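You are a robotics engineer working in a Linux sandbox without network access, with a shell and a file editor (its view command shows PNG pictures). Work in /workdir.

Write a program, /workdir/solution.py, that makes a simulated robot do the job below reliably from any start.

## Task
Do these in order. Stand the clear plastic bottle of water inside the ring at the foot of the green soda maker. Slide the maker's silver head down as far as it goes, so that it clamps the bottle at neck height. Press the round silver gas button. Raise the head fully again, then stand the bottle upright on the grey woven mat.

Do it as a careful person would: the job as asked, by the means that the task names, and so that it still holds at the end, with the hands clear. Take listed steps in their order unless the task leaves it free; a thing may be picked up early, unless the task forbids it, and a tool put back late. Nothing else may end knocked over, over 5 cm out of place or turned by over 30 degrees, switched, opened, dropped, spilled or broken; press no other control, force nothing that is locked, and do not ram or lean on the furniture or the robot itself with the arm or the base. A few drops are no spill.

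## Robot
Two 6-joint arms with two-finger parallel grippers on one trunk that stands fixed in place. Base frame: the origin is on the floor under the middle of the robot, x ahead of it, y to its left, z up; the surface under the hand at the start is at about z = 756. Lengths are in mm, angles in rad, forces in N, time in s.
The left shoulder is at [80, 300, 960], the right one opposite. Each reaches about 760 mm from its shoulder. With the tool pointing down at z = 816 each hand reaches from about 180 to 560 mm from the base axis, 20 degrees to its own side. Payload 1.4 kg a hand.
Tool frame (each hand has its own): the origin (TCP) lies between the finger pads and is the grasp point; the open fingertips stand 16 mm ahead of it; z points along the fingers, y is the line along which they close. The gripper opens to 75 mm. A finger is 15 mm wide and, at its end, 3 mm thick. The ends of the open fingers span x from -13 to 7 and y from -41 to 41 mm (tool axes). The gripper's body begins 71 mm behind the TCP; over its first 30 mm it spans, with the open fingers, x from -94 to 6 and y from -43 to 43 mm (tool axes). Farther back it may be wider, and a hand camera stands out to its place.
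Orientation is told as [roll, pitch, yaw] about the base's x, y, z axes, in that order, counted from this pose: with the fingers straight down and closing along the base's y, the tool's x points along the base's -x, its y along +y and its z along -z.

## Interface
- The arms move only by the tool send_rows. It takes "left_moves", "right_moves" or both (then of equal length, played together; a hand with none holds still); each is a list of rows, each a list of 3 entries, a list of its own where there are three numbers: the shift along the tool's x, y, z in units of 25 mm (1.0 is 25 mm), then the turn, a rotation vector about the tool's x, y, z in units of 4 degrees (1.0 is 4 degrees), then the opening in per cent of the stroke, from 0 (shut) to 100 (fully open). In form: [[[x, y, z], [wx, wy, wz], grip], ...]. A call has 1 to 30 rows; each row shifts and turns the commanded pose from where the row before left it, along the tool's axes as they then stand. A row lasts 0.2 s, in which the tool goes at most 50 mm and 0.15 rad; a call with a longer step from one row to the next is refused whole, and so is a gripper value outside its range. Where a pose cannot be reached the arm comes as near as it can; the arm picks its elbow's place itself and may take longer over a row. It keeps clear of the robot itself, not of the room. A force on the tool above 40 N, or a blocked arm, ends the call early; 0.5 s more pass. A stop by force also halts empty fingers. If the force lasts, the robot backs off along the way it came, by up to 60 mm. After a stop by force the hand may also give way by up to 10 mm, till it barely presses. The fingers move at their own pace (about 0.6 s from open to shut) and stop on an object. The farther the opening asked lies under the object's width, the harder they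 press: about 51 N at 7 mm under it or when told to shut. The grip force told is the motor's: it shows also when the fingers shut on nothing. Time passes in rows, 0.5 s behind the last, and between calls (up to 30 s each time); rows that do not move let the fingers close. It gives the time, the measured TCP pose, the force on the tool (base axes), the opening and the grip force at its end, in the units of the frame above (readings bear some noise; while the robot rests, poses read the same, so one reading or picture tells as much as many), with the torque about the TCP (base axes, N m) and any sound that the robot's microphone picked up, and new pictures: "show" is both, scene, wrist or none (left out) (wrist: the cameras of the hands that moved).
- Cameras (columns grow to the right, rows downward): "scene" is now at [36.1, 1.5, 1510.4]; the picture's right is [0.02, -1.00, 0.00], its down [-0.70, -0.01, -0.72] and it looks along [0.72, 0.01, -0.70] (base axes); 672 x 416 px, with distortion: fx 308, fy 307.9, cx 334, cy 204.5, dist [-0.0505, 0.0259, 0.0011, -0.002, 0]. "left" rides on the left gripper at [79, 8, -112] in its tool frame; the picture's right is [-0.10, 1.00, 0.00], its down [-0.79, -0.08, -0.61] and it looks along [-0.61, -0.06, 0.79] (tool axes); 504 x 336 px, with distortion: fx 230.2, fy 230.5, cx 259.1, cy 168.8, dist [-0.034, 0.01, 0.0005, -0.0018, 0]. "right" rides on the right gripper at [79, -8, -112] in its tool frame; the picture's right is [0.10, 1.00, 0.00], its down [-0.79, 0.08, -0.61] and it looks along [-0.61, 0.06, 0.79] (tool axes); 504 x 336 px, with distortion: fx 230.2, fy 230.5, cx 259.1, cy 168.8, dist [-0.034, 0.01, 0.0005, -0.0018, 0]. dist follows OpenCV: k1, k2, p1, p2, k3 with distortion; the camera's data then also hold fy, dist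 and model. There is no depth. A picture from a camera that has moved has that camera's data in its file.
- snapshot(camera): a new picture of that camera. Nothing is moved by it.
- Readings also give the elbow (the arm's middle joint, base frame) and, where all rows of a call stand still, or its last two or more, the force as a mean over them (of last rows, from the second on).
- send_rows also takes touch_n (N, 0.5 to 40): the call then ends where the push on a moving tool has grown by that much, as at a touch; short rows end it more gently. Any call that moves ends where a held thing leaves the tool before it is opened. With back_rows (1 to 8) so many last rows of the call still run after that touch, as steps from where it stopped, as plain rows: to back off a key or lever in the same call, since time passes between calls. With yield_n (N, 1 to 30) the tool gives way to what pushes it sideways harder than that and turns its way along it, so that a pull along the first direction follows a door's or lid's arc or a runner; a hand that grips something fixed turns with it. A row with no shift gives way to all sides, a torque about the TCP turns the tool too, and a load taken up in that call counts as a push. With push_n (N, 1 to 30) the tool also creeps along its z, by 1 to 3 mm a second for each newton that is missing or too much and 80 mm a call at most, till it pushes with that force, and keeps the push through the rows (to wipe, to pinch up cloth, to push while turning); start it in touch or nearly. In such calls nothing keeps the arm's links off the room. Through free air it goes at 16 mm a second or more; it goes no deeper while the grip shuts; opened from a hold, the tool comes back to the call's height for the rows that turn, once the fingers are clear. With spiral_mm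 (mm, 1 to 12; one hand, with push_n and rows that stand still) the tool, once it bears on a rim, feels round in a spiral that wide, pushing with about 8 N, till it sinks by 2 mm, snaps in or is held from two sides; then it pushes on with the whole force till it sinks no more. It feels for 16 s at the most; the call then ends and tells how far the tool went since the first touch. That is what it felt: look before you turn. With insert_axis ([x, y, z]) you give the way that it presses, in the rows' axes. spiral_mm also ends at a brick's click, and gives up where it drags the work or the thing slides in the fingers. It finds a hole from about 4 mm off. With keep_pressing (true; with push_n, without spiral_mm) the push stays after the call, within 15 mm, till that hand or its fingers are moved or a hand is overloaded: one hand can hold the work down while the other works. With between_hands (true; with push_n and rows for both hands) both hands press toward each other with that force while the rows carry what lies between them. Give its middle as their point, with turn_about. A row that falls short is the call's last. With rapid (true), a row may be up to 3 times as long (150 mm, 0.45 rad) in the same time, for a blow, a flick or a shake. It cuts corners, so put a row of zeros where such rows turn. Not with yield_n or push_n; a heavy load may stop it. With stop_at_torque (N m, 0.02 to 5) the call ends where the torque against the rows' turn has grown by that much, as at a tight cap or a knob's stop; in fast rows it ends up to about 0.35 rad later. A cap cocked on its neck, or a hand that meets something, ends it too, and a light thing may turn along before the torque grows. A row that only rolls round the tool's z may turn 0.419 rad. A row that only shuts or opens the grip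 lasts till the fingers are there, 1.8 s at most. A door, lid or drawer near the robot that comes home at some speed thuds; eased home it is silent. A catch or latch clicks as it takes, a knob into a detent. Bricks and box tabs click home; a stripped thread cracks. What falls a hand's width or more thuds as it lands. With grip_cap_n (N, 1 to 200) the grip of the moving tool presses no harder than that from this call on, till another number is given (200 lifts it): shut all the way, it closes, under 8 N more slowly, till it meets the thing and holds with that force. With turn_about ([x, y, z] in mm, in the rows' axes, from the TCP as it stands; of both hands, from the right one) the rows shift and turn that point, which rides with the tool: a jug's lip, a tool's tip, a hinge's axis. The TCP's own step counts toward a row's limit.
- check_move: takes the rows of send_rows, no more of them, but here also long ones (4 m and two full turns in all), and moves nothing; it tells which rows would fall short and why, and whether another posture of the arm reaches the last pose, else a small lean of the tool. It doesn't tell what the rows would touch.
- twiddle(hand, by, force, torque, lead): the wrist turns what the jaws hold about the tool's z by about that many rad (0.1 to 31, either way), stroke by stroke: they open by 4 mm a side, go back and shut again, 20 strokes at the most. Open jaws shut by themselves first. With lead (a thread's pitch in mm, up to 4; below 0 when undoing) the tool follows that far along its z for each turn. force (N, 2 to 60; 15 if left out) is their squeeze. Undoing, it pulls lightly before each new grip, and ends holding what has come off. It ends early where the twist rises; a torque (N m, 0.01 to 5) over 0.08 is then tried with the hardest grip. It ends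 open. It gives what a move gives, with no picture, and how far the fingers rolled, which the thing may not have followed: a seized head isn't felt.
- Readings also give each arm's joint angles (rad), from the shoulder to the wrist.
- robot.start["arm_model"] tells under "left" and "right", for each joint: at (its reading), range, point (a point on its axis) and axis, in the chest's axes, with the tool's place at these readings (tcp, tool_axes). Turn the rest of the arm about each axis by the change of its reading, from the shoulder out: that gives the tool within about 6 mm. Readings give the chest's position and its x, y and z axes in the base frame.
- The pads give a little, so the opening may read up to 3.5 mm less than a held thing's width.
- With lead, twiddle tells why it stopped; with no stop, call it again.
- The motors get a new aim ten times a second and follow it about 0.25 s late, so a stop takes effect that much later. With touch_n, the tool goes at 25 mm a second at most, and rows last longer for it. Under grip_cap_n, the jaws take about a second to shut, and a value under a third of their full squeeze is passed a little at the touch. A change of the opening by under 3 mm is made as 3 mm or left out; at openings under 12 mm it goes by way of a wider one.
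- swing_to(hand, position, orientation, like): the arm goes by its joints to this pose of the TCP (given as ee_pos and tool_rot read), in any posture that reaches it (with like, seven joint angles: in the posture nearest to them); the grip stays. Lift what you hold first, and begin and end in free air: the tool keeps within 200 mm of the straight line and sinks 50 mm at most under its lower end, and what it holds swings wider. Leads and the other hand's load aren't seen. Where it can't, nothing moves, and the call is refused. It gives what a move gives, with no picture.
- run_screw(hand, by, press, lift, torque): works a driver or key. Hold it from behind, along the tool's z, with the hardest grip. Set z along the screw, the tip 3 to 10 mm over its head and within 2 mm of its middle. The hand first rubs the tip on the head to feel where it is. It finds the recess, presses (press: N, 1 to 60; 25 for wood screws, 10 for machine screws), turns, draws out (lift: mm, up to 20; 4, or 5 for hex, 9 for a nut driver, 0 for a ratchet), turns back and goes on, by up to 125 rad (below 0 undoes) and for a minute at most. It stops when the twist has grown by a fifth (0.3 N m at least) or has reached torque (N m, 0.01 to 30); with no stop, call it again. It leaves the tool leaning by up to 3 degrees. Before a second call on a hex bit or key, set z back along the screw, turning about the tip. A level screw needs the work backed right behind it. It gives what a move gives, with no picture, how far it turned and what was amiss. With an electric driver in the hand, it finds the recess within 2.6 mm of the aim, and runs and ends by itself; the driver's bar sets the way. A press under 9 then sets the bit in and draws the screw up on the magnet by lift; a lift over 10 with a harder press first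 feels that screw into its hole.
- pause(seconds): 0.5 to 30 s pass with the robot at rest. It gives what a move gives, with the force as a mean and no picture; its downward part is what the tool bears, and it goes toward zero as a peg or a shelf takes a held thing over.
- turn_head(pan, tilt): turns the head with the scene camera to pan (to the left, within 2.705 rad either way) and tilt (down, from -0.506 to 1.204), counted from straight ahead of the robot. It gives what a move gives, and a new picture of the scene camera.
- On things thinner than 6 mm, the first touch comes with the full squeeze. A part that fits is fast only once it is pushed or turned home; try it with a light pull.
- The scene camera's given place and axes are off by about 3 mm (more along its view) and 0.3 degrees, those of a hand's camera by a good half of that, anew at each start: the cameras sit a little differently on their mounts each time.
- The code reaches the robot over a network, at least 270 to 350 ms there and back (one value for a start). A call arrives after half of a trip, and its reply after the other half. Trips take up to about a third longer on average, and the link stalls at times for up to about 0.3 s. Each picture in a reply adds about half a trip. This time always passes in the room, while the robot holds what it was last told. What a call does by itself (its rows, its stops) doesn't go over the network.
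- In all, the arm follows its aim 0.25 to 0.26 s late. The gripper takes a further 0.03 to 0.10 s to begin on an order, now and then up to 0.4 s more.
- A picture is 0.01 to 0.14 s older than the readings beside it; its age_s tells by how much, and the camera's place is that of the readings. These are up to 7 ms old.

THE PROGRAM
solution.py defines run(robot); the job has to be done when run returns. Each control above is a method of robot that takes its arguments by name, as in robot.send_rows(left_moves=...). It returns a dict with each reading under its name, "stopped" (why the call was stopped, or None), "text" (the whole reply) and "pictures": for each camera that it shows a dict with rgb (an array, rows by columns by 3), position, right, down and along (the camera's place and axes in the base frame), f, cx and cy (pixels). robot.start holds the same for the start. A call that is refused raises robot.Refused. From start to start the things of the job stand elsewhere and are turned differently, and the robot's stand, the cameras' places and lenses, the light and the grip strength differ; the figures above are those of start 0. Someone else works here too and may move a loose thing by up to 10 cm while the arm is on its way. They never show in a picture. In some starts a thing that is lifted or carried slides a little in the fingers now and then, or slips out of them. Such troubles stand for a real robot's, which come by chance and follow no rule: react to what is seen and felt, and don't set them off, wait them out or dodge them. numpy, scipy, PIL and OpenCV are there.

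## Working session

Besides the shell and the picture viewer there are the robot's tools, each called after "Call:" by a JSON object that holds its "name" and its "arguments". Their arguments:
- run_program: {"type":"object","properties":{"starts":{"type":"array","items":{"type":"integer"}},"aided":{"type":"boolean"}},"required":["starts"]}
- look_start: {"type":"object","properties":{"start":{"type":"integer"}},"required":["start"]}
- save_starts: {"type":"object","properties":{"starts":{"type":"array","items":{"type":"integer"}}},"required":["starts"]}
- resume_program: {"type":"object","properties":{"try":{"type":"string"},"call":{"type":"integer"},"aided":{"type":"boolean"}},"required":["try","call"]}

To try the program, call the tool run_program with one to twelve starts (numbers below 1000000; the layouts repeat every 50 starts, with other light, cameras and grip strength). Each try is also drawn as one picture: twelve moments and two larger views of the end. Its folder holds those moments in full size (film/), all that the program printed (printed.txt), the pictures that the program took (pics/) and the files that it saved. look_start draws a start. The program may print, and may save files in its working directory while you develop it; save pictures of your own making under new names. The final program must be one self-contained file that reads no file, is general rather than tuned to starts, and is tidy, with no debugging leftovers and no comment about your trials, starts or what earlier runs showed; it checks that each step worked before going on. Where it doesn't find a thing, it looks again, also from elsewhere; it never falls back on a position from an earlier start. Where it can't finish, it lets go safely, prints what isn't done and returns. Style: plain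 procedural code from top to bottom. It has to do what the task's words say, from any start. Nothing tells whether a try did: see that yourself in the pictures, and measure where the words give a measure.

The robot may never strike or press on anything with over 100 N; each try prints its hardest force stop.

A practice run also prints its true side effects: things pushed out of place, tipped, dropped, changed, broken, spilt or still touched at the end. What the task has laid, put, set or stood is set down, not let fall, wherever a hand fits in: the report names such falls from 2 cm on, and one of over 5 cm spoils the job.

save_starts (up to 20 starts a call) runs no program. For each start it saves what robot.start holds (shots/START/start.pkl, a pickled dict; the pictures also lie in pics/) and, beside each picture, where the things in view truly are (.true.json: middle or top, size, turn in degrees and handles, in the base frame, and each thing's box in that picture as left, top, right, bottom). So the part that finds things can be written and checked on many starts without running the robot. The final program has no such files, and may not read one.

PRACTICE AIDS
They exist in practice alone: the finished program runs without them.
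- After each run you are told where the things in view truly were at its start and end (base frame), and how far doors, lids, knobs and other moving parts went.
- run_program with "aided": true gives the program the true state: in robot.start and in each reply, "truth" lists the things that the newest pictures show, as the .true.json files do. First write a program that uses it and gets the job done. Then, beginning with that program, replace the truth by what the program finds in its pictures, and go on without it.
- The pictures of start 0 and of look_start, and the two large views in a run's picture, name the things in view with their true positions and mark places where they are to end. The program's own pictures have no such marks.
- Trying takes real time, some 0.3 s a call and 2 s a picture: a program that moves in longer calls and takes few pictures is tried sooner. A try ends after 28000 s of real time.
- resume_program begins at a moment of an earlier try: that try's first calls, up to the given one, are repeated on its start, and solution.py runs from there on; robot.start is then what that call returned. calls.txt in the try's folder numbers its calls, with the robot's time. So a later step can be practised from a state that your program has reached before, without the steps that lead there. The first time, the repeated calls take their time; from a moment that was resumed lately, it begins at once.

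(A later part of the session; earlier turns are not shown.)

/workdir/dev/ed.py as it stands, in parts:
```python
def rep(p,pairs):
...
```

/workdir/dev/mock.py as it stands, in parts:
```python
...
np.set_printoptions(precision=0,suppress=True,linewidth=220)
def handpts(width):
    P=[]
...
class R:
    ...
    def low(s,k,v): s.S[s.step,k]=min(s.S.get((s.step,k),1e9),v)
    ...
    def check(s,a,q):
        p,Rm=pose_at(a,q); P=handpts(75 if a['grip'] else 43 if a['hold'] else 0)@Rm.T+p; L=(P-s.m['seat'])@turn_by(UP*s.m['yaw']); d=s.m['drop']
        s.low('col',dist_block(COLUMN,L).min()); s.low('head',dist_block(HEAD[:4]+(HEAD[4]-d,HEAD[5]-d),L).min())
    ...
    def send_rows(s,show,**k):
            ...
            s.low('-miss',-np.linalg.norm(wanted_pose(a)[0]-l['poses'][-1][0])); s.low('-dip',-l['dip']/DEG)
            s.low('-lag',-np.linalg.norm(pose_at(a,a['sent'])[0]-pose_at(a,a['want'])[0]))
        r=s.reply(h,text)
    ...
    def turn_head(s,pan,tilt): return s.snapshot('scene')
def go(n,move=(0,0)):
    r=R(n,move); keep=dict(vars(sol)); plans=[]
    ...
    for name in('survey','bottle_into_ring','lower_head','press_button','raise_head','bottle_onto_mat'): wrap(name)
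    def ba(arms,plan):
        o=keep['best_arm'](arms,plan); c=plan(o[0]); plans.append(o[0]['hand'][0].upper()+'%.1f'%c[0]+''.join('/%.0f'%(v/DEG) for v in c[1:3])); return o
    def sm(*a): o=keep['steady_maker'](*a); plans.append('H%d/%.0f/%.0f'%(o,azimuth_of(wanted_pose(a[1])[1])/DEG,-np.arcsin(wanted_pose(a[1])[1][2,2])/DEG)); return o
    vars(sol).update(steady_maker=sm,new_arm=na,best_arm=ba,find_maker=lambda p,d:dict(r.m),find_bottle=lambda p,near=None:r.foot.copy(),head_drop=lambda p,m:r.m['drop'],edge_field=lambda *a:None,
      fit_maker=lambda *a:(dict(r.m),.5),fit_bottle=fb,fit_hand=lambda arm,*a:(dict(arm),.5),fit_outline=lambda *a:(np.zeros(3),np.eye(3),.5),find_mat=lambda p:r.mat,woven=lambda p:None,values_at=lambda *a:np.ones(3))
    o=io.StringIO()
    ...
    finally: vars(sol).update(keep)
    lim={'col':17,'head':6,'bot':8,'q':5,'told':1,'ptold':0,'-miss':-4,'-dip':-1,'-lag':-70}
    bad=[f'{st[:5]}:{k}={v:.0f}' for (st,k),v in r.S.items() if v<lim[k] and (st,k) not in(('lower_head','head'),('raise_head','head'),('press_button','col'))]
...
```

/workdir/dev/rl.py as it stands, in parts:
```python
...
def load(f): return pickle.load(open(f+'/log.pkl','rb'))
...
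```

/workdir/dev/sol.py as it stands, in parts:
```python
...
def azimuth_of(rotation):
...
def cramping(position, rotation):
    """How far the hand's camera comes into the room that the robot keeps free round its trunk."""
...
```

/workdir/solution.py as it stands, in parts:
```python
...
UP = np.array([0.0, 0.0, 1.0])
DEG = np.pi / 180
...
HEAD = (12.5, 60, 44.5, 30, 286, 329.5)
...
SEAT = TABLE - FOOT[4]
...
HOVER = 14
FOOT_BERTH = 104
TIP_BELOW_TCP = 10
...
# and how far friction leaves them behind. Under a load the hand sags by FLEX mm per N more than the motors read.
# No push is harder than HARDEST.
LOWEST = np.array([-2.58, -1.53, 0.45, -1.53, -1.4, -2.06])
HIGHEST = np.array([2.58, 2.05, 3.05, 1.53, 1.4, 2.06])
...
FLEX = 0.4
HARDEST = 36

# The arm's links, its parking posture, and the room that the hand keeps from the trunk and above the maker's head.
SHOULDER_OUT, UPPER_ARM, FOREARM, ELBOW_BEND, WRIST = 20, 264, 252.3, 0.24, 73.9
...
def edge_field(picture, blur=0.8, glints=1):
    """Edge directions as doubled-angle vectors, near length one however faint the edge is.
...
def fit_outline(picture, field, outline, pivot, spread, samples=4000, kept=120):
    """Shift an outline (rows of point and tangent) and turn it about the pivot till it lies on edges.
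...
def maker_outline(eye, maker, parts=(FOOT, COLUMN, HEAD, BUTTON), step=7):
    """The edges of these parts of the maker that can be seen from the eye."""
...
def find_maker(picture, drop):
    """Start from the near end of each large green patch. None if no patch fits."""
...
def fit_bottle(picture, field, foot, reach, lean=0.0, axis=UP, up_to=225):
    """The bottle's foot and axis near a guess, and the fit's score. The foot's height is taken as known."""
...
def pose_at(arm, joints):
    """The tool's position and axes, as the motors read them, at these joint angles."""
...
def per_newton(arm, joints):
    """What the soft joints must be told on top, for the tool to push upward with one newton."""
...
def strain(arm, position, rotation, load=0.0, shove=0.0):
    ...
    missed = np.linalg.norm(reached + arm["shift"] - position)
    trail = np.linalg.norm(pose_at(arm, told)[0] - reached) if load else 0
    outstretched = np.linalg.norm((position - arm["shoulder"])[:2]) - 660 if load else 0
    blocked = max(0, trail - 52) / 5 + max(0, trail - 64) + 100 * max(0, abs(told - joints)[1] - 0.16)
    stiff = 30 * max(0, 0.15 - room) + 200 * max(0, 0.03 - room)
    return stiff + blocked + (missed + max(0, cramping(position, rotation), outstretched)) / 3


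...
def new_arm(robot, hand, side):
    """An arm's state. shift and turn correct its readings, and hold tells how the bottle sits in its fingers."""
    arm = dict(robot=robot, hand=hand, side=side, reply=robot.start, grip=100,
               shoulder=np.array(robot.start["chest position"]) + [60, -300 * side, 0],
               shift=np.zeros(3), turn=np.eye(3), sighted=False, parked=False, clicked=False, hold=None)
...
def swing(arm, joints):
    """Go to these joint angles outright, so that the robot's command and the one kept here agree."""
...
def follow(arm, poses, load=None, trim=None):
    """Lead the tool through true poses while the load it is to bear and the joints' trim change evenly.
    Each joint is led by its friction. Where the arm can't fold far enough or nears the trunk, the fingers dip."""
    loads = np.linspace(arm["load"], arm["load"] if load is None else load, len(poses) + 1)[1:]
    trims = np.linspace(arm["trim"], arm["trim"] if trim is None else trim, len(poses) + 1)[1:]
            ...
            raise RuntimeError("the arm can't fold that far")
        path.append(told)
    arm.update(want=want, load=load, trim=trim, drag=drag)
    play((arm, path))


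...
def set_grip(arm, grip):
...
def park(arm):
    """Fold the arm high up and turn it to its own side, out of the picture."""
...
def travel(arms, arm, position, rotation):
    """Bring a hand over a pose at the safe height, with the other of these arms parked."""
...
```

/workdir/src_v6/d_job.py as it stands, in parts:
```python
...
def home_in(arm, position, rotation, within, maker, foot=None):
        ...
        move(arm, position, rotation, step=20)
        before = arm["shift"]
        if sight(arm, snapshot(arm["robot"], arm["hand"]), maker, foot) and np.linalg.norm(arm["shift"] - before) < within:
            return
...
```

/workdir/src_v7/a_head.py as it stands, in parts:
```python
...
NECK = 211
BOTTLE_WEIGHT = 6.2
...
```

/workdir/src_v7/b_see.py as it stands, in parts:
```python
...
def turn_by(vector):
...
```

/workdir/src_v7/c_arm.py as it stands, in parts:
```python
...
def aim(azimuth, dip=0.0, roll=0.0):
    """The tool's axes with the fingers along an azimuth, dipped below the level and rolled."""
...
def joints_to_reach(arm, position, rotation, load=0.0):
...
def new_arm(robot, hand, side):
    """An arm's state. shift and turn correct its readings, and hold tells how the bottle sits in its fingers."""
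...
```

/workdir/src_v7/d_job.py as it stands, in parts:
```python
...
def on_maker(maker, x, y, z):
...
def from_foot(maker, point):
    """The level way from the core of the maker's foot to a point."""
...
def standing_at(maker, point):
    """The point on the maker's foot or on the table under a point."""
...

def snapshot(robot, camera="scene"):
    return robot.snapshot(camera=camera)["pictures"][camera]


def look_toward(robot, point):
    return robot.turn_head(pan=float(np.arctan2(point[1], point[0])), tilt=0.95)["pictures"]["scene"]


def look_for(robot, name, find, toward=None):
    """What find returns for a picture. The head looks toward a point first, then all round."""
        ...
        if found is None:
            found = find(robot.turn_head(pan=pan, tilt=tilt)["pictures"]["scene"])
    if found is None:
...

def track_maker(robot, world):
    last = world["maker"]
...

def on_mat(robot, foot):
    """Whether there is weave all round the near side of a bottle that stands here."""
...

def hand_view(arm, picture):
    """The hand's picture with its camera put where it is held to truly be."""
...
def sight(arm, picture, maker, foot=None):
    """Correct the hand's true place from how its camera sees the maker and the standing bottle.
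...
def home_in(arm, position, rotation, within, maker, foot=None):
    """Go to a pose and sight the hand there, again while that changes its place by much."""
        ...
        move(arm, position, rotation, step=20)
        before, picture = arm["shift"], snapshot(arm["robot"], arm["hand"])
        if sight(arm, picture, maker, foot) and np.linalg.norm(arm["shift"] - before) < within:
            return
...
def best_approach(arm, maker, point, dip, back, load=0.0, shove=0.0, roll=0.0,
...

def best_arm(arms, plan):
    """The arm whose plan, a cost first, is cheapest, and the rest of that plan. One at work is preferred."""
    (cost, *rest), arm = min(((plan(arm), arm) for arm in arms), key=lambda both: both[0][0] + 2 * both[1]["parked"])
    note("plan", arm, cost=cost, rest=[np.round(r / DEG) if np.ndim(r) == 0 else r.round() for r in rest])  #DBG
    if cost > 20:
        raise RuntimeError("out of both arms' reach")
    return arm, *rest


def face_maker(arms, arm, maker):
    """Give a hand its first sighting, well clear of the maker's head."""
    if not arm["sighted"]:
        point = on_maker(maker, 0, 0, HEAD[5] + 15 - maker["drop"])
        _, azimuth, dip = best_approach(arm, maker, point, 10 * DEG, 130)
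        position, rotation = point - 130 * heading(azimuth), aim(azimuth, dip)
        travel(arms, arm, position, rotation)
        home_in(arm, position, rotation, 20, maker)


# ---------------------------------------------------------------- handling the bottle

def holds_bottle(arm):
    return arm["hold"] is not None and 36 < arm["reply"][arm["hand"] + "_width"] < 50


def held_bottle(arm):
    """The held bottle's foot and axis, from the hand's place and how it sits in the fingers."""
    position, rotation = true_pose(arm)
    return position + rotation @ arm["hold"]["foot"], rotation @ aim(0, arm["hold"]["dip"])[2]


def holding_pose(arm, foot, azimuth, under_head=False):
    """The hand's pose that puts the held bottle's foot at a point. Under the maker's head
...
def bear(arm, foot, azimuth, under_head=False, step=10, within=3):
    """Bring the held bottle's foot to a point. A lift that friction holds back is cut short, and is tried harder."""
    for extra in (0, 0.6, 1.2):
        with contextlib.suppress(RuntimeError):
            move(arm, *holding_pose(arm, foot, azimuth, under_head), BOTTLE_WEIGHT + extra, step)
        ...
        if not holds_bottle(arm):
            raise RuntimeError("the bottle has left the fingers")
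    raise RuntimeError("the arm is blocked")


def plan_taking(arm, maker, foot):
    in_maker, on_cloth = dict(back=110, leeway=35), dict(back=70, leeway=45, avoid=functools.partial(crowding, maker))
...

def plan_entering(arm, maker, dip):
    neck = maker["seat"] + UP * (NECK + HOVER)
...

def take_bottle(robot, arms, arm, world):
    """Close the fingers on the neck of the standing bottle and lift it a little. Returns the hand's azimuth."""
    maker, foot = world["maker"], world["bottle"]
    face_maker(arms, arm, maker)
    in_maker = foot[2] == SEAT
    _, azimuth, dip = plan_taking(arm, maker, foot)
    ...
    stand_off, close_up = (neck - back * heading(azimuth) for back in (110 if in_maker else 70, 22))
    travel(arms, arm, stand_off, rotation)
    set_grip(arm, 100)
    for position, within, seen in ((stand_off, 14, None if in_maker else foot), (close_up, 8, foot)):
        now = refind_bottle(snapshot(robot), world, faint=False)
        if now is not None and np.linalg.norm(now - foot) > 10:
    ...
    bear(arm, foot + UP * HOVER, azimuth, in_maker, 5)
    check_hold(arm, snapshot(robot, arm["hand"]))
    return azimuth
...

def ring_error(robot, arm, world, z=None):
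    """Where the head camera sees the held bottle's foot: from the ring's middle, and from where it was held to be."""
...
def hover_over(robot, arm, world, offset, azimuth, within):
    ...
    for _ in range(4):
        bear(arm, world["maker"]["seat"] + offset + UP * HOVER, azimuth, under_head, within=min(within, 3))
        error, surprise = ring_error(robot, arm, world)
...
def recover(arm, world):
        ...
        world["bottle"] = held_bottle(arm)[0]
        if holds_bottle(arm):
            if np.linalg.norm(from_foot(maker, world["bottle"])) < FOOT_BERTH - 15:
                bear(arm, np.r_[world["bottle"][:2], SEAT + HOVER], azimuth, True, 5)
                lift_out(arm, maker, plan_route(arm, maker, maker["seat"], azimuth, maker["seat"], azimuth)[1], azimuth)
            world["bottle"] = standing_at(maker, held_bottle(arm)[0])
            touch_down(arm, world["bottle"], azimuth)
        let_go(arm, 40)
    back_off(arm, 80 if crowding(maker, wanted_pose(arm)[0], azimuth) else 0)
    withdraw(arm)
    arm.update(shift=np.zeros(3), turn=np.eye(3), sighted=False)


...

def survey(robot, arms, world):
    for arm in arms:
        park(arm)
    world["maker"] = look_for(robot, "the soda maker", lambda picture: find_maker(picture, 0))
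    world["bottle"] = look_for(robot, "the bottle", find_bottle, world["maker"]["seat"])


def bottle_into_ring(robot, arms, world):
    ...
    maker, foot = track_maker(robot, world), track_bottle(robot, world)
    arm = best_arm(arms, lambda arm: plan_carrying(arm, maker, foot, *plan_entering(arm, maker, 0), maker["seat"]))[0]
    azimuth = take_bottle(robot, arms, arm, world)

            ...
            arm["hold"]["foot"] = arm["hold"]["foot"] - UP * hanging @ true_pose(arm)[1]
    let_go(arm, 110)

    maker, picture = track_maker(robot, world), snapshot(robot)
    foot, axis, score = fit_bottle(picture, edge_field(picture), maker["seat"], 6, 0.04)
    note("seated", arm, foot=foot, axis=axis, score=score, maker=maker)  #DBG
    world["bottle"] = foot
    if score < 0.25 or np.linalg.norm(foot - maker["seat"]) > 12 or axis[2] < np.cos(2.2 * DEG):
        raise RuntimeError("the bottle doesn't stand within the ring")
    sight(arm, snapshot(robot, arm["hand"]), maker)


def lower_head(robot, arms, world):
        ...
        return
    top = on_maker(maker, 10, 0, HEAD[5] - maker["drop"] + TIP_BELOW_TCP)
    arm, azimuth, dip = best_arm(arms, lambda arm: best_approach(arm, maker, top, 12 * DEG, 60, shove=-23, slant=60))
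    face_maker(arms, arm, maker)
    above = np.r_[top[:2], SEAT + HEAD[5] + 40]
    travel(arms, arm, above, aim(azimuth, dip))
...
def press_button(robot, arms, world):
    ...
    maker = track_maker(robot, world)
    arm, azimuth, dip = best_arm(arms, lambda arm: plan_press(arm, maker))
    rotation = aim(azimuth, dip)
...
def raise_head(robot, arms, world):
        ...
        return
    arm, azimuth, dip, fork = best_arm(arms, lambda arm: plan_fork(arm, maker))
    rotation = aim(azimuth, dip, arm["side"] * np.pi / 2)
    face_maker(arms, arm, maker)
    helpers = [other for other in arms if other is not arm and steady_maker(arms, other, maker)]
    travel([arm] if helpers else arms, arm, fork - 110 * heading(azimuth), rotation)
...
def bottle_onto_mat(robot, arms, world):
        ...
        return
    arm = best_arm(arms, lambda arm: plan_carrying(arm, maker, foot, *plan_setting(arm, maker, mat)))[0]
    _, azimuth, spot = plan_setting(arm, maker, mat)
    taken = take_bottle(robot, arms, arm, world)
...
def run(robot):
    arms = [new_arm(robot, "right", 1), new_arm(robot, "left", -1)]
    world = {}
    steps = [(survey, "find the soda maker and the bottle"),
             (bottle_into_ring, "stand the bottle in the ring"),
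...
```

```bash
cd /workdir/dev; cat ed.py; cat ../src/z_dbg.py; cat ../build.py; cat > /tmp/e1.py <<'E'
from ed import rep
import re
rep('a_head',[
("""# No push is harder than HARDEST.
""","""# No push is harder than HARDEST. The robot takes a hand for blocked that ends a call well over TETHER from its command.
"""),
("HARDEST = 36\n","HARDEST = 36\nTETHER = 76\n"),
])
rep('c_arm',[
("""    trail = np.linalg.norm(pose_at(arm, told)[0] - reached) if load else 0
""","""    trail, true_trail = np.linalg.norm(pose_at(arm, told)[0] - [reached, position], axis=1) if load else (0, 0)
"""),
("""    blocked = max(0, trail - 52) / 5 + max(0, trail - 64) + 100 * max(0, abs(told - joints)[1] - 0.16)
""","""    blocked = max(0, trail - 52) / 5 + max(0, trail - 64) + max(0, true_trail - arm["tether"]) / 2
    blocked += 100 * max(0, abs(told - joints)[1] - 0.16)
"""),
("""    arm = dict(robot=robot, hand=hand, side=side, reply=robot.start, grip=100,
""","""    arm = dict(robot=robot, hand=hand, side=side, reply=robot.start, grip=100, tether=TETHER,
"""),
("""    Each joint is led by its friction. Where the arm can't fold far enough or nears the trunk, the fingers dip.\"\"\"
""","""    Each joint is led by its friction, and eased at the end, where friction helps to bear the load.
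    Where the arm can't fold far enough or nears the trunk, the fingers dip.\"\"\"
"""),
("""        path.append(told)
    arm.update(want=want""","""        path.append(told)
    if load > 0:
        path += [told, told, told - drag * (drag * per_newton(arm, want) > 0)]
    arm.update(want=want"""),
])
rep('d_job',[
("""def snapshot(robot, camera="scene"):
    return robot.snapshot(camera=camera)["pictures"][camera]


def look_toward(robot, point):
    return robot.turn_head(pan=float(np.arctan2(point[1], point[0])), tilt=0.95)["pictures"]["scene"]


def look_for(robot, name""","""def look(world, *pan_tilt):
    \"\"\"The head camera's picture, as the head stands or turned anew, with the camera at its true height.\"\"\"
    robot = world["robot"]
    reply = robot.turn_head(pan=pan_tilt[0], tilt=pan_tilt[1]) if pan_tilt else robot.snapshot(camera="scene")
    picture = reply["pictures"]["scene"]
    return dict(picture, position=picture["position"] + UP * world["eye_rise"])


def look_toward(world, point):
    return look(world, float(np.arctan2(point[1], point[0])), 0.95)


def look_for(world, name"""),
("""find(robot.turn_head(pan=pan, tilt=tilt)["pictures"]["scene"])""","find(look(world, pan, tilt))"),
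("""def hand_view(arm, picture):""","""def hand_picture(arm):
    return arm["robot"].snapshot(camera=arm["hand"])["pictures"][arm["hand"]]


def hand_view(arm, picture):"""),
("""        before, picture = arm["shift"], snapshot(arm["robot"], arm["hand"])
        if sight(arm, picture, maker, foot) and""","""        before = arm["shift"]
        if sight(arm, hand_picture(arm), maker, foot) and"""),
("""def best_arm(arms, plan):
    \"\"\"The arm whose plan, a cost first, is cheapest, and the rest of that plan. One at work is preferred.\"\"\"
    (cost, *rest), arm = min(((plan(arm), arm) for arm in arms), key=lambda both: both[0][0] + 2 * both[1]["parked"])
    note("plan", arm, cost=cost, rest=[np.round(r / DEG) if np.ndim(r) == 0 else r.round() for r in rest])  #DBG
    if cost > 20:
        raise RuntimeError("out of both arms' reach")
    return arm, *rest


""",""),
("""        home_in(arm, position, rotation, 20, maker)

""","""        home_in(arm, position, rotation, 20, maker)


def best_arm(arms, maker, plan):
    \"\"\"The arm whose plan, a cost first, is cheapest, and the rest of that plan. One at work is preferred.
    The choice stands once that hand has been sighted, as its error counts in the cost.\"\"\"
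    while True:
        (cost, *rest), arm = min(((plan(arm), arm) for arm in arms), key=lambda it: it[0][0] + 2 * it[1]["parked"])
        note("plan", arm, cost=cost, rest=[np.round(r / DEG) if np.ndim(r) == 0 else r.round() for r in rest])  #DBG
        if cost > 35:
            raise RuntimeError("out of both arms' reach")
        if arm["sighted"]:
            return arm, *rest
        face_maker(arms, arm, maker)

"""),
("""    \"\"\"Bring the held bottle's foot to a point. A lift that friction holds back is cut short, and is tried harder.\"\"\"
""","""    \"\"\"Bring the held bottle's foot to a point. A lift that friction holds back is cut short, and is tried harder.
    If that fails too, this arm's further plans keep to easier postures.\"\"\"
"""),
("""            raise RuntimeError("the bottle has left the fingers")
    raise RuntimeError("the arm is blocked")
""","""            raise RuntimeError("the bottle has left the fingers")
        swing(arm, arm["want"])
    arm["tether"] -= 5
    raise RuntimeError("the arm is blocked")
"""),
("""    maker, foot = world["maker"], world["bottle"]
    face_maker(arms, arm, maker)
""","""    maker, foot = world["maker"], world["bottle"]
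"""),
("""        if holds_bottle(arm):
            if np.linalg.norm(from_foot(maker, world["bottle"])) < FOOT_BERTH - 15:
                bear(arm, np.r_[world["bottle"][:2], SEAT + HOVER], azimuth, True, 5)
                lift_out(arm, maker, plan_route(arm, maker, maker["seat"], azimuth, maker["seat"], azimuth)[1], azimuth)
            world["bottle"] = standing_at(maker, held_bottle(arm)[0])
            touch_down(arm, world["bottle"], azimuth)
        let_go(arm, 40)
""","""        if holds_bottle(arm) and np.linalg.norm(from_foot(maker, world["bottle"])) < FOOT_BERTH - 15:
            with contextlib.suppress(RuntimeError):
                bear(arm, np.r_[world["bottle"][:2], SEAT + HOVER], azimuth, True, 5)
                lift_out(arm, maker, plan_route(arm, maker, maker["seat"], azimuth, maker["seat"], azimuth)[1], azimuth)
        if holds_bottle(arm):
            world["bottle"] = standing_at(maker, held_bottle(arm)[0])
            with contextlib.suppress(RuntimeError):
                touch_down(arm, world["bottle"], azimuth, world["bottle"][2] == SEAT)
        let_go(arm, 40)
"""),
("""    arm.update(shift=np.zeros(3), turn=np.eye(3), sighted=False)
""","""    if not arm["sighted"]:
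        arm.update(shift=np.zeros(3), turn=np.eye(3))
    arm["sighted"] = False
"""),
("""    for arm in arms:
        park(arm)
    world["maker"] = look_for(robot, "the soda maker", lambda picture: find_maker(picture, 0))
    world["bottle"] = look_for(robot, "the bottle", find_bottle, world["maker"]["seat"])
""","""    \"\"\"Find the maker and the bottle. How large the maker looks tells the head camera's true height.\"\"\"
    for arm in arms:
        park(arm)
    maker = look_for(world, "the soda maker", lambda picture: find_maker(picture, 0))
    picture = look_toward(world, maker["seat"])
    outline = maker_outline(picture["position"], maker)
    shift = fit_outline(picture, edge_field(picture), outline, maker["seat"], [7, 4, 5, 0, 0, 0.03], 10000)[0]
    note("eye", None, shift=shift)  #DBG
    world["eye_rise"] -= shift[2]
    world["maker"] = dict(maker, seat=maker["seat"] + shift * [1, 1, 0])
    world["bottle"] = look_for(world, "the bottle", find_bottle, maker["seat"])


def stands_in_ring(world):
    maker, picture = track_maker(world), look(world)
    foot, axis, score = fit_bottle(picture, edge_field(picture), maker["seat"], 6, 0.04)
    note("seated", None, foot=foot, axis=axis, score=score, maker=maker)  #DBG
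    world["bottle"] = foot
    return score > 0.25 and np.linalg.norm(foot - maker["seat"]) < 10 and axis[2] > np.cos(2.2 * DEG)
"""),
("""    arm = best_arm(arms, lambda arm: plan_carrying(arm, maker, foot, *plan_entering(arm, maker, 0), maker["seat"]))[0]
""","""    if np.linalg.norm(foot - maker["seat"]) < 10 and stands_in_ring(world):
        return
    arm, = best_arm(arms, maker, lambda arm: plan_carrying(arm, maker, foot, *plan_entering(arm, maker), maker["seat"]))
"""),
("def plan_entering(arm, maker, dip):","def plan_entering(arm, maker, dip=0.0):"),
("""    let_go(arm, 110)

    maker, picture = track_maker(robot, world), snapshot(robot)
    foot, axis, score = fit_bottle(picture, edge_field(picture), maker["seat"], 6, 0.04)
    note("seated", arm, foot=foot, axis=axis, score=score, maker=maker)  #DBG
    world["bottle"] = foot
    if score < 0.25 or np.linalg.norm(foot - maker["seat"]) > 12 or axis[2] < np.cos(2.2 * DEG):
        raise RuntimeError("the bottle doesn't stand within the ring")
    sight(arm, snapshot(robot, arm["hand"]), maker)
""","""    let_go(arm, 110)
    if not stands_in_ring(world):
        raise RuntimeError("the bottle doesn't stand within the ring")
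    sight(arm, hand_picture(arm), world["maker"])
"""),
("""    top = on_maker(maker, 10, 0, HEAD[5] - maker["drop"] + TIP_BELOW_TCP)
    arm, azimuth, dip = best_arm(arms, lambda arm: best_approach(arm, maker, top, 12 * DEG, 60, shove=-23, slant=60))
    face_maker(arms, arm, maker)
""","""    top = on_maker(maker, 10, 0, HEAD[5] - maker["drop"] + TIP_BELOW_TCP)
    plan = functools.partial(best_approach, maker=maker, point=top, dip=12 * DEG, back=60, shove=-23, slant=60)
    arm, azimuth, dip = best_arm(arms, maker, plan)
"""),
("best_arm(arms, lambda arm: plan_press(arm, maker))","best_arm(arms, maker, lambda arm: plan_press(arm, maker))"),
("""    face_maker(arms, arm, maker)
    travel(arms, arm, stand_off, rotation)
    set_grip(arm, 0)
""","""    travel(arms, arm, stand_off, rotation)
    set_grip(arm, 0)
"""),
("best_arm(arms, lambda arm: plan_fork(arm, maker))","best_arm(arms, maker, lambda arm: plan_fork(arm, maker))"),
("""    face_maker(arms, arm, maker)
    helpers =""","""    helpers ="""),
("""    arm = best_arm(arms, lambda arm: plan_carrying(arm, maker, foot, *plan_setting(arm, maker, mat)))[0]
""","""    arm, = best_arm(arms, maker, lambda arm: plan_carrying(arm, maker, foot, *plan_setting(arm, maker, mat)))
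"""),
("    world = {}\n","    world = dict(robot=robot, eye_rise=0.0)\n"),
("""                for arm in arms:
                    try:
                        recover(arm, world)
""","""                for arm in arms + arms:
                    try:
                        recover(arm, world)
"""),
])
p='../src/d_job.py'; s=open(p).read()
s=s.replace('snapshot(robot, arm["hand"])','hand_picture(arm)').replace('snapshot(robot)','look(world)')
s=s.replace('(robot, arms, arm, world)','(arms, arm, world)').replace('(robot, arms, world)','(arms, world)').replace('(robot, world)','(world)').replace('(robot, arm, world','(arm, world')
s=s.replace('look_for(robot,','look_for(world,').replace('look_toward(robot,','look_toward(world,').replace('on_mat(robot,','on_mat(world,')
open(p,'w').write(s)
E
PYTHONPATH=. python /tmp/e1.py; cd ..; grep -n "robot" src/d_job.py; python build.py; awk 'length>120 && !/#DBG/' solution.py
```

```text
def rep(p,pairs):
    p='/workdir/src/'+p+'.py'; s=open(p).read()
    for a,b in pairs:
        assert s.count(a)==1,(p,a[:60],s.count(a))
        s=s.replace(a,b)
    open(p,'w').write(s)


import pickle, copy, time, traceback
LOG = []
CALL = [0]
ROBOT = []


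def note(tag, arm, shot=False, **more):
    if shot:
        ROBOT[0].snapshot(camera="scene")
    state = arm and {k: copy.deepcopy(v) for k, v in arm.items() if k not in ("robot", "reply")}
    LOG.append(("note", CALL[0], tag, state, copy.deepcopy(more)))


class Spy:
    def __init__(self, robot):
        self.r, self.start, self.Refused = robot, robot.start, robot.Refused
        self.keep("start", {}, robot.start)

    def keep(self, name, args, reply):
        slim = dict(reply, pictures={k: {a: b for a, b in v.items() if a != "rgb"} for k, v in (reply.get("pictures") or {}).items()})
        LOG.append(("call", CALL[0], name, args, slim))

    def __getattr__(self, name):
        def call(**args):
            CALL[0] += 1
            t0, c0 = time.time(), time.process_time()
            reply = getattr(self.r, name)(**args)
            self.keep(name, args, dict(reply, wall=(t0, time.time(), c0)))
            return reply
        return call


real_run = run


def run(robot):
    ROBOT.append(Spy(robot))
    try:
        real_run(ROBOT[0])
    finally:
        pickle.dump(LOG, open("log.pkl", "wb"))
import sys,re
src=''.join(open(f'/workdir/src/{n}.py').read() for n in ('a_head','b_see','c_arm','d_job'))
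src=re.sub(r'(?m)^ *print\(.*#DBG\n','',src)
if 'final' in sys.argv: out=re.sub(r'(?m)^.*#DBG\n','',src)
else: out=src+open('/workdir/src/z_dbg.py').read()
open('/workdir/solution.py','w').write(out)
open('/workdir/dev/sol.py','w').write(re.sub(r'(?m)^.*#DBG\n','',src))
print(len(out.split('\n')),'lines')
28:    robot = world["robot"]
29:    reply = robot.turn_head(pan=pan_tilt[0], tilt=pan_tilt[1]) if pan_tilt else robot.snapshot(camera="scene")
98:    return arm["robot"].snapshot(camera=arm["hand"])["pictures"][arm["hand"]]
341:    """Lower the held bottle onto a spot and hand its weight over. The robot may stop the arm at the touch."""
351:    """Slacken the arm, open the fingers and draw back. Opening can shift the robot's command, so it is set anew."""
623:def run(robot):
624:    arms = [new_arm(robot, "right", 1), new_arm(robot, "left", -1)]
625:    world = dict(robot=robot, eye_rise=0.0)
638:            except (RuntimeError, robot.Refused) as trouble:
644:                    except (RuntimeError, robot.Refused) as trouble:
1301 lines
        slim = dict(reply, pictures={k: {a: b for a, b in v.items() if a != "rgb"} for k, v in (reply.get("pictures") or {}).items()})
```

```bash
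cd /workdir/dev; python - <<'E'
s=open('mock.py').read()
s=s.replace("def ba(arms,plan):\n        o=keep['best_arm'](arms,plan)","def ba(arms,maker,plan):\n        o=keep['best_arm'](arms,maker,plan)")
s=s.replace("p,Rm=pose_at(a,q); P=handpts","p,Rm=pose_at(a,q); p,Rm=p+a['shift'],a['turn']@Rm; P=handpts")
s=s.replace("fit_hand=lambda arm,*a:(dict(arm),.5)","fit_hand=lambda arm,*a:(dict(arm,shift=np.array(SH[arm['hand']][:3],float),turn=turn_by(np.array(SH[arm['hand']][3:])*DEG)),.5)")
s=s.replace("def handpts","import os\nSH=eval(os.environ.get('SH','dict(left=[0]*6,right=[0]*6)'))\ndef handpts",1)
s=s.replace("            s.low('-lag',","            if a['load']>5: s.low('-true',-np.linalg.norm(pose_at(a,a['sent'])[0]-pose_at(a,a['want'])[0]-a['shift']))\n            s.low('-lag',")
s=s.replace("'-lag':-70}","'-lag':-70,'-true':-80}")
open('mock.py','w').write(s)
E
(python mock.py $(seq 0 24) > /tmp/m1.txt 2>&1 &); python mock.py $(seq 25 49) > /tmp/m2.txt 2>&1; sleep 20; cat /tmp/m1.txt /tmp/m2.txt | cut -c1-220; SH='dict(left=[0]*6,right=[35,-3,-46,-1,8.5,2])' python mock.py 29 0 1 2 3 4 5;  SH='dict(right=[0]*6,left=[19,10,-32,4,1,-4])' python mock.py 23 9 11 15
```

```text
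0 [512. -70.] 130c 41p 265s R1.6 R0.0/60/12 R0.0/45/12 R2.9/55/-1 H1/-55/35 L1.8 in153 
1 [ 512. -120.] 130c 41p 264s R1.0 R0.0/60/12 R0.0/45/12 R2.1/55/-1 H1/-55/35 L2.9 in162 
2 [512. -70.] 130c 41p 264s R2.4 R0.0/60/12 R0.0/45/12 R2.9/55/-1 H1/-55/35 L1.8 in153 bottl:q=0 bottl:-dip=-3 
3 [562. -20.] 130c 41p 264s R1.4 R0.0/60/12 R1.6/35/6 R4.9/60/-5 H1/-55/35 L1.3 in160 press:-lag=-73 
4 [ 512. -120.] 130c 41p 263s R1.2 R0.0/60/12 R0.0/45/12 R2.1/55/-1 H1/-55/35 L2.9 in162 
5 [512. -70.] 130c 41p 264s R2.5 R0.0/60/12 R0.0/45/12 R2.9/55/-1 H1/-55/35 L1.8 in153 bottl:q=1 
6 [512. -70.] 130c 41p 265s R2.1 R0.0/60/12 R0.0/45/12 R2.9/55/-1 H1/-55/35 L1.8 in153 surve:bot=1 
7 [512. -70.] 130c 41p 265s R1.7 R0.0/60/12 R0.0/45/12 R2.9/55/-1 H1/-55/35 L1.8 in153 
8 [512. -20.] 130c 41p 265s R3.0 R0.0/60/12 R0.0/45/12 R3.7/65/-3 H1/-55/35 L1.6 in162 raise:col=17 
9 [562. -70.] 130c 41p 266s R1.8 R0.0/60/12 R0.8/35/10 R4.1/60/-5 H1/-55/35 L2.3 in155 
10 [512. -20.] 130c 41p 264s R1.6 R0.0/60/12 R0.0/45/12 R3.7/65/-3 H1/-55/35 L1.5 in162 raise:col=17 
11 [ 562. -120.] 130c 41p 265s R1.0 R0.0/60/12 R0.4/35/12 R3.6/55/-3 H1/-55/35 L3.4 in160 
12 [562. -70.] 130c 41p 264s R1.2 R0.0/60/12 R0.8/35/10 R4.1/60/-5 H1/-55/35 L2.3 in155 
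13 [512. -70.] 130c 41p 265s R2.5 R0.0/60/12 R0.0/45/12 R2.9/55/-1 H1/-55/35 L1.8 in153 surve:bot=0 
14 [512. -20.] 130c 41p 264s R2.6 R0.0/60/12 R0.0/45/12 R3.7/65/-3 H1/-55/35 L1.6 in162 bottl:q=0 bottl:-dip=-3 raise:col=17 
15 [562. -70.] 130c 41p 264s R1.4 R0.0/60/12 R0.8/35/10 R4.1/60/-5 H1/-55/35 L2.3 in155 
16 [562. -70.] 130c 41p 264s R1.4 R0.0/60/12 R0.8/35/10 R4.1/60/-5 H1/-55/35 L2.3 in155 
17 [412. 313.] 129c 41p 263s L4.9 L0.0/-15/12 L0.0/0/12 L2.0/-10/5 H1/80/35 L8.1 in113 bottl:q=0 bottl:-dip=-17 bottl:head=5 bottl:q=0 bottl:-dip=-10 
18 [562. -70.] 130c 41p 265s R1.5 R0.0/60/12 R0.8/35/10 R4.0/60/-5 H1/-55/35 L2.3 in155 
19 [ 512. -120.] 130c 41p 265s R1.6 R0.0/60/12 R0.0/45/12 R2.1/55/-1 H1/-55/35 L2.9 in162 
20 [512. -70.] 130c 41p 264s R1.5 R0.0/60/12 R0.0/45/12 R2.9/55/-1 H1/-55/35 L1.8 in153 
21 [512. -70.] 130c 41p 265s R2.7 R0.0/60/12 R0.0/45/12 R2.9/55/-1 H1/-55/35 L1.8 in153 surve:bot=0 bottl:q=3 
22 [512. -70.] 130c 41p 265s R1.9 R0.0/60/12 R0.0/45/12 R2.9/55/-1 H1/-55/35 L1.8 in153 
23 [562. -70.] 130c 41p 264s R1.4 R0.0/60/12 R0.8/35/10 R4.1/60/-5 H1/-55/35 L2.3 in155 
24 [512. -70.] 130c 41p 265s R2.3 R0.0/60/12 R0.0/45/12 R2.9/55/-1 H1/-55/35 L1.8 in153 bottl:q=4 
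25 [512. -70.] 130c 41p 265s R1.5 R0.0/60/12 R0.0/45/12 R2.9/55/-1 H1/-55/35 L1.8 in153 
26 [512. -70.] 130c 41p 264s R2.1 R0.0/60/12 R0.0/45/12 R2.9/55/-1 H1/-55/35 L1.8 in153 
27 [562. -70.] 130c 41p 264s R1.0 R0.0/60/12 R0.8/35/10 R4.1/60/-5 H1/-55/35 L2.3 in155 
28 [512. -20.] 130c 41p 265s R1.8 R0.0/60/12 R0.0/45/12 R3.7/65/-3 H1/-55/35 L1.6 in162 raise:col=17 
29 [ 562. -120.] 130c 41p 264s R1.4 R0.0/60/12 R0.4/35/12 R3.6/55/-3 H1/-55/35 L3.4 in160 
30 [562. -70.] 130c 41p 264s R1.0 R0.0/60/12 R0.8/35/10 R4.0/60/-5 H1/-55/35 L2.3 in155 
31 [ 512. -120.] 130c 41p 264s R1.2 R0.0/60/12 R0.0/45/12 R2.1/55/-1 H1/-55/35 L2.9 in162 surve:bot=8 
32 [512. -70.] 130c 41p 264s R3.1 R0.0/60/12 R0.0/45/12 R2.9/55/-1 H1/-55/35 L1.8 in153 bottl:q=2 
33 [512. -20.] 130c 41p 264s R2.2 R0.0/60/12 R0.0/45/12 R3.7/65/-3 H1/-55/35 L1.6 in162 raise:col=17 
34 [562. -70.] 130c 41p 265s R1.8 R0.0/60/12 R0.8/35/10 R4.1/60/-5 H1/-55/35 L2.3 in155 
35 [512. -70.] 130c 41p 265s R2.5 R0.0/60/12 R0.0/45/12 R2.9/55/-1 H1/-55/35 L1.8 in153 surve:bot=0 
36 [ 512. -120.] 130c 41p 266s R2.0 R0.0/60/12 R0.0/45/12 R2.1/55/-1 H1/-55/35 L2.9 in162 
37 [512. -20.] 130c 41p 265s R1.2 R0.0/60/12 R0.0/45/12 R3.7/65/-3 H1/-55/35 L1.6 in162 raise:col=17 
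38 [562. -70.] 130c 41p 266s R2.0 R0.0/60/12 R0.8/35/10 R4.1/60/-5 H1/-55/35 L2.3 in155 
39 [ 562. -120.] 130c 41p 264s R1.2 R0.0/60/12 R0.4/35/12 R3.6/55/-3 H1/-55/35 L3.4 in160 
40 [562. -20.] 130c 41p 264s R1.8 R0.0/60/12 R1.6/35/6 R4.9/60/-5 H1/-55/35 L1.3 in160 press:-lag=-73 
41 [ 512. -120.] 130c 41p 264s R1.4 R0.0/60/12 R0.0/45/12 R2.1/55/-1 H1/-55/35 L2.9 in162 
42 [512. -20.] 130c 41p 266s R3.6 R0.0/60/12 R0.0/45/12 R3.7/65/-3 H1/-55/35 L1.6 in162 bottl:q=-1 bottl:-dip=-2 raise:col=17 
43 [512. -70.] 130c 41p 266s R2.9 R0.0/60/12 R0.0/45/12 R2.9/55/-1 H1/-55/35 L1.8 in153 surve:bot=0 
44 [512. -70.] 130c 41p 265s R1.7 R0.0/60/12 R0.0/45/12 R2.9/55/-1 H1/-55/35 L1.8 in153 
45 [ 512. -120.] 130c 41p 266s R4.2 R0.0/60/12 R0.0/45/12 R2.1/55/-1 H1/-55/35 L2.9 in162 surve:bot=2 bottl:q=-3 bottl:-dip=-3 
46 [512. -70.] 130c 41p 264s R1.5 R0.0/60/12 R0.0/45/12 R2.9/55/-1 H1/-55/35 L1.8 in153 
47 [562. -70.] 130c 41p 264s R1.4 R0.0/60/12 R0.8/35/10 R4.0/60/-5 H1/-55/35 L2.3 in155 
48 [512. -70.] 130c 41p 266s R2.5 R0.0/60/12 R0.0/45/12 R2.9/55/-1 H1/-55/35 L1.8 in153 surve:bot=0 
49 [ 512. -120.] 130c 41p 264s R1.2 R0.0/60/12 R0.0/45/12 R2.1/55/-1 H1/-55/35 L2.9 in162 
29 [ 562. -120.] 135c 42p 281s L7.5 R0.0/60/12 R0.0/45/12 R3.1/60/-1 H1/-55/35 L3.4 in160 
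0 [512. -70.] 132c 42p 269s R16.2 R0.0/60/12 R0.0/45/12 R2.2/60/1 H1/-55/35 L1.8 in153 bottl:q=-104 bottl:-dip=-14 bottl:-true=-82 lower:q=0 
1 [ 512. -120.] 140c 44p 283s R15.6 R0.0/60/12 R0.0/60/12 R0.0/45/12 R1.7/55/3 H1/-55/35 L2.9 in162 bottl:q=-139 bottl:-dip=-17 bottl:-true=-82 lower:q=-2 lower:-dip=-2 Trouble, trying to slide the head down: the arm can't fold that far

2 [512. -70.] 130c 42p 267s L3.4 L0.3/-60/12 L1.2/-45/6 R2.3/60/1 H1/-55/35 L1.8 in153 press:-lag=-72 
3 [562. -20.] 132c 42p 268s R21.7 R0.0/60/12 R0.2/40/12 R4.3/65/-3 H1/-55/35 L1.3 in160 bottl:q=-1 bottl:-true=-90 lower:q=2 raise:col=17 
4 [ 512. -120.] 140c 44p 284s R15.3 R0.0/60/12 R0.0/60/12 R0.0/45/12 R1.7/55/3 H1/-55/35 L2.9 in162 bottl:q=-132 bottl:-dip=-18 bottl:-true=-83 lower:q=-2 lower:-dip=-2 Trouble, trying to slide the head down: the arm can't fold that far

5 [512. -70.] 130c 42p 267s L3.8 L0.3/-60/12 L1.2/-45/6 R2.3/60/1 H1/-55/35 L1.8 in153 press:-lag=-72 
23 [562. -70.] 132c 42p 269s R1.4 R0.0/60/12 R0.8/35/10 R4.1/60/-5 H1/-55/35 R10.1 in83 
9 [562. -70.] 132c 42p 270s R1.8 R0.0/60/12 R0.8/35/10 R4.1/60/-5 H1/-55/35 R10.1 in83 
11 [ 562. -120.] 132c 42p 270s R1.0 R0.0/60/12 R0.4/35/12 R3.6/55/-3 H1/-55/35 R7.2 in116 
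15 [562. -70.] 132c 42p 269s R1.4 R0.0/60/12 R0.8/35/10 R4.1/60/-5 H1/-55/35 R10.1 in83 
```

```bash
cd /workdir/dev; cat > /tmp/e1.py <<'E'
from ed import rep
rep('d_job',[
("""    in_maker, on_cloth = dict(back=110, leeway=35), dict(back=70, leeway=45, avoid=functools.partial(crowding, maker))
    needs = in_maker if foot[2] == SEAT else on_cloth
    return best_approach(arm, maker, foot + UP * NECK, -4 * DEG, load=BOTTLE_WEIGHT, **needs)
""","""    needs = dict(back=110) if foot[2] == SEAT else dict(back=70, avoid=functools.partial(crowding, maker))
    return best_approach(arm, maker, foot + UP * NECK, -4 * DEG, load=BOTTLE_WEIGHT, leeway=45, **needs)
""")])
E
PYTHONPATH=. python /tmp/e1.py; cd ..; python build.py; cd dev; sed -i "s/^def go(n/def go(n/" mock.py; python - <<'E'
s=open('mock.py').read()
s=s.replace("    def sm(*a):","    def tb(*a): o=keep['take_bottle'](*a); plans.append('T%.0f'%(o/DEG)); return o\n    sol.take_bottle=tb\n    def sm(*a):")
open('mock.py','w').write(s)
E
python mock.py 0 1 3 8 9 11 17 & SH='dict(right=[0]*6,left=[19,10,-32,4,1,-4])' python mock.py 23 3 11 0 1 8 > /tmp/m2.txt; wait; echo; cat /tmp/m2.txt
```

```text
1300 lines
0 [512. -70.] 130c 41p 265s R1.6 T40 R0.0/60/12 R0.0/45/12 R2.9/55/-1 H1/-55/35 L1.8 T-80 in153 
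1 [ 512. -120.] 130c 41p 264s R1.0 T45 R0.0/60/12 R0.0/45/12 R2.1/55/-1 H1/-55/35 L2.8 T-90 in162 
3 [562. -20.] 130c 41p 264s R1.4 T45 R0.0/60/12 R1.6/35/6 R4.9/60/-5 H1/-55/35 L1.3 T-75 in160 press:-lag=-73 
8 [512. -20.] 130c 41p 265s R3.0 T40 R0.0/60/12 R0.0/45/12 R3.7/65/-3 H1/-55/35 L1.6 T-70 in162 raise:col=17 
9 [562. -70.] 130c 41p 266s R1.8 T35 R0.0/60/12 R0.8/35/10 R4.1/60/-5 H1/-55/35 L2.3 T-80 in155 
11 [ 562. -120.] 130c 41p 265s R1.0 T40 R0.0/60/12 R0.4/35/12 R3.6/55/-3 H1/-55/35 L2.9 T-85 in160 
17 [412. 313.] 129c 41p 263s L4.9 T0 L0.0/-15/12 L0.0/0/12 L2.0/-10/5 H1/80/35 L8.1 T-10 in113 bottl:q=0 bottl:-dip=-17 bottl:head=5 bottl:q=0 bottl:-dip=-10 

23 [562. -70.] 132c 42p 269s R1.4 T40 R0.0/60/12 R0.8/35/10 R4.1/60/-5 H1/-55/35 R10.1 T60 in83 
3 [562. -20.] 132c 42p 267s R1.4 T45 R0.0/60/12 R1.6/35/6 R4.9/60/-5 H1/-55/35 L10.4 T-85 in115 press:-lag=-73 bottl:q=-6 bottl:-dip=-2 
11 [ 562. -120.] 132c 42p 270s R1.0 T40 R0.0/60/12 R0.4/35/12 R3.6/55/-3 H1/-55/35 R7.2 T55 in116 
0 [512. -70.] 132c 42p 269s R1.6 T40 R0.0/60/12 R0.0/45/12 R2.9/55/-1 H1/-55/35 L8.2 T-90 in119 
1 [ 512. -120.] 132c 42p 269s R1.0 T45 R0.0/60/12 R0.0/45/12 R2.1/55/-1 H1/-55/35 R7.0 T50 in115 bottl:q=5 
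8 [512. -20.] 132c 42p 270s R3.0 T40 R0.0/60/12 R0.0/45/12 R3.7/65/-3 H1/-55/35 L6.4 T-85 in114 raise:col=17 bottl:q=-0 
```

```bash
cd /workdir/dev; cat > z40.py <<'E'
import sys; sys.path.insert(0,'/workdir/dev')
from mock import *
np.set_printoptions(precision=1)
for n in (23,11,0):
  r=R(n); maker=r.m
  for h,side,sh in (('left',-1,[0]*6),('left',-1,[19,10,-32,4,1,-4]),('right',1,[0]*6)):
    a=new_arm(r,h,side); a.update(shift=np.array(sh[:3],float),turn=turn_by(np.array(sh[3:])*DEG))
    t=plan_taking(a,maker,maker['seat']); s=plan_setting(a,maker,r.mat); ro=plan_route(a,maker,maker['seat'],t[1],s[2],s[1])
    def tr(p,az,d): j=joints_to_reach(a,p+UP*NECK,aim(az,d)); return np.linalg.norm(pose_at(a,j+6.2*per_newton(a,j))[0]-[pose_at(a,j)[0],p+UP*NECK],axis=1)
    print(n,h,sh,'take %.1f az %.0f dip %.0f'%(t[0],t[1]/DEG,t[2]/DEG),tr(maker['seat'],t[1],t[2]),'set %.1f az %.0f'%(s[0],s[1]/DEG),s[2],tr(s[2],s[1],0),'route %.1f'%ro[0])
E
python z40.py; cd ..; python dev/rl.py 027 123 sight,spot,plan | tail -22 | cut -c1-150
```

```text
23 left [0, 0, 0, 0, 0, 0] take 2.0 az -80 dip -4 [54.8 54.8] set 0.3 az -35 [548.  256.  759.5] [48.8 48.8] route 0.0
23 left [19, 10, -32, 4, 1, -4] take 6.9 az -90 dip -4 [51.2 85.4] set 3.9 az -34 [508.  272.  759.5] [47.1 80.4] route 1.4
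23 right [0, 0, 0, 0, 0, 0] take 0.6 az 60 dip -4 [51.7 51.7] set 8.5 az 76 [480.  132.  759.5] [61.9 61.9] route 1.1
11 left [0, 0, 0, 0, 0, 0] take 2.8 az -85 dip -4 [57.8 57.8] set 0.2 az -40 [552.  216.  759.5] [49.8 49.8] route 0.0
11 left [19, 10, -32, 4, 1, -4] take 10.9 az 0 dip -4 [57.2 92. ] set 4.5 az -39 [512.  232.  759.5] [48.1 81.5] route 4.7
11 right [0, 0, 0, 0, 0, 0] take 0.4 az 55 dip -4 [49.5 49.5] set 5.7 az 72 [512.  112.  759.5] [63.1 63.1] route 1.2
0 left [0, 0, 0, 0, 0, 0] take 1.4 az -80 dip -4 [51.8 51.8] set 0.4 az -33 [520.  276.  759.5] [45.6 45.6] route 0.0
0 left [19, 10, -32, 4, 1, -4] take 5.6 az -90 dip -2 [48.5 82.7] set 1.9 az -30 [460.  300.  759.5] [42.4 75.6] route 0.7
0 right [0, 0, 0, 0, 0, 0] take 0.4 az 55 dip -4 [51.9 51.9] set 8.4 az 80 [456.  180.  759.5] [64.4 64.4] route 1.7
79 144s plan L [ 329.  576. 1302.] cost=0.00 rest=[np.float64(-54.894885255841785), 35.0]
84 154s sight L [ 475.   35. 1037.] sh [  3.  15. -24.] tn [ 3.1  2.9 -2.7] score=0.41 bscore=0
86 157s sight L [ 473.   18. 1058.] sh [  3.  13. -25.] tn [ 4.1  3.4 -2.3] score=0.43 bscore=0
92 170s sight L [566.  28. 842.] sh [  0.   8. -10.] tn [ 2.5  3.9 -0.8] score=0.33 bscore=0
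94 172s sight L [568.  32. 833.] sh [-1.  8. -3.] tn [ 3.3  5.5 -1.9] score=0.31 bscore=0
101 187s sight R [ 545. -194. 1034.] sh [ 7. -3. -0.] tn [ 1.9  3.5 -1.4] score=0.46 bscore=0
103 189s sight R [ 564. -156. 1026.] sh [ 8. -4. -0.] tn [ 1.6  3.6 -1.7] score=0.43 bscore=0
125 243s plan R [ 537. -203. 1088.] cost=9.04 rest=[]
130 253s sight R [ 506. -171.  984.] sh [ 5. -4. -6.] tn [1.4 3.5 0.2] score=0.35 bscore=0
133 256s sight R [553. -90. 995.] sh [ 6. -1. -6.] tn [1.1 2.9 0.1] score=0.20 bscore=0.31
154 290s plan L [ 327.  584. 1298.] cost=7.82 rest=[]
159 302s sight L [557.  33. 977.] sh [ 11.   4. -14.] tn [ 2.6  4.1 -0.2] score=0.52 bscore=0
161 304s sight L [544.  34. 981.] sh [ 10.   1. -14.] tn [ 2.5  4.2 -0.6] score=0.50 bscore=0
164 308s sight L [573. -43. 977.] sh [ 21.   6. -27.] tn [ 2.1  1.3 -2.5] score=0.29 bscore=0.40
166 310s sight L [560. -43. 975.] sh [ 20.  11. -32.] tn [ 3.4  0.9 -5. ] score=0.31 bscore=0.51
168 313s sight L [561. -50. 984.] sh [ 19.  10. -32.] tn [ 3.8  1.  -4.1] score=0.29 bscore=0.51
193 360s plan L [ 330.  578. 1301.] cost=1.09 rest=[]
196 366s sight L [ 466.   27. 1103.] sh [ -1.  10. -25.] tn [ 3.5  2.7 -1.4] score=0.46 bscore=0
198 368s sight L [ 469.   12. 1124.] sh [  3.   6. -26.] tn [ 3.   2.5 -1. ] score=0.50 bscore=0
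203 376s sight L [510. 121. 971.] sh [ 14.   8. -22.] tn [ 0.7  2.5 -2.1] score=0.45 bscore=0.59
206 379s sight L [519.  77. 967.] sh [ 13.   8. -25.] tn [ 1.1  2.1 -1.8] score=0.36 bscore=0.48
215 387s spot L [530.  58. 986.] spot=[564.  292.  759.5] azimuth=-30.92
```

```bash
cd /workdir; sed -i 's/^TETHER = 76/TETHER = 80/' src/a_head.py; python build.py; cd dev; cat > /tmp/b.py <<'E'
import sys; sys.path.insert(0,'/workdir/dev')
import mock,sol,traceback,numpy as np
from sol import DEG
f0=sol.follow
def f(arm,poses,*a,**k):
    try: return f0(arm,poses,*a,**k)
    except RuntimeError as e:
        print(e,[x.name for x in traceback.extract_stack()[-5:]],file=sys.stderr)
        for p,R in poses: print(p,sol.azimuth_of(R)/DEG,-np.arcsin(R[2,2])/DEG,(sol.joints_to_reach(arm,p,R)*100),sol.cramping(p,R),file=sys.stderr)
        raise
sol.follow=f
mock.go(int(sys.argv[1]))
E
SH='dict(left=[0]*6,right=[35,-3,-46,-1,8.5,2])' python /tmp/b.py 1;  SH='dict(left=[0]*6,right=[35,-3,-46,-1,8.5,2])' python mock.py 29
```

```text
1300 lines
1 [ 512. -120.] 140c 44p 284s R11.1 T50 R0.0/60/12 R0.0/60/12 R0.0/45/12 R1.7/55/3 H1/-55/35 L2.8 T-90 in162 bottl:q=-139 bottl:-dip=-17 bottl:-true=-82 lower:q=-2 lower:-dip=-2 Trouble, trying to slide the head down: the arm can't fold that far

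29 [ 562. -120.] 135c 42p 281s L7.5 T-10 R0.0/60/12 R0.0/45/12 R3.1/60/-1 H1/-55/35 L2.9 T-85 in160 the arm can't fold that far ['f', 'lower_head', 'travel', 'move', 'f']
[ 477. -252. 1012.] 75.00000000000001 14.128988371621302 [ -28.   19.  168.  104.  138. -148.] -240.21148520283424
[ 477. -252. 1035.] 75.00000000000001 13.774156976351087 [ -28.   19.  159.  113.  139. -148.] -240.28606901433199
[ 477. -252. 1057.] 75.00000000000001 13.419325581080871 [ -29.   20.  150.  122.  139. -148.] -240.3620446596459
[ 477. -252. 1079.] 75.00000000000001 13.064494185810654 [ -29.   21.  140.  131.  140. -149.] -240.43940922489503
[ 477. -252. 1101.] 75.00000000000001 12.709662790540435 [ -29.   24.  128.  141.  140. -149.] -240.51815974292924
[ 477. -252. 1124.] 75.00000000000001 12.35483139527022 [ -29.   27.  115.  151.  141. -150.] -240.59829319344317
[ 477. -252. 1146.] 75.00000000000001 12.000000000000002 [ -29.   32.   98.  163.  142. -150.] -240.67980650309227
```

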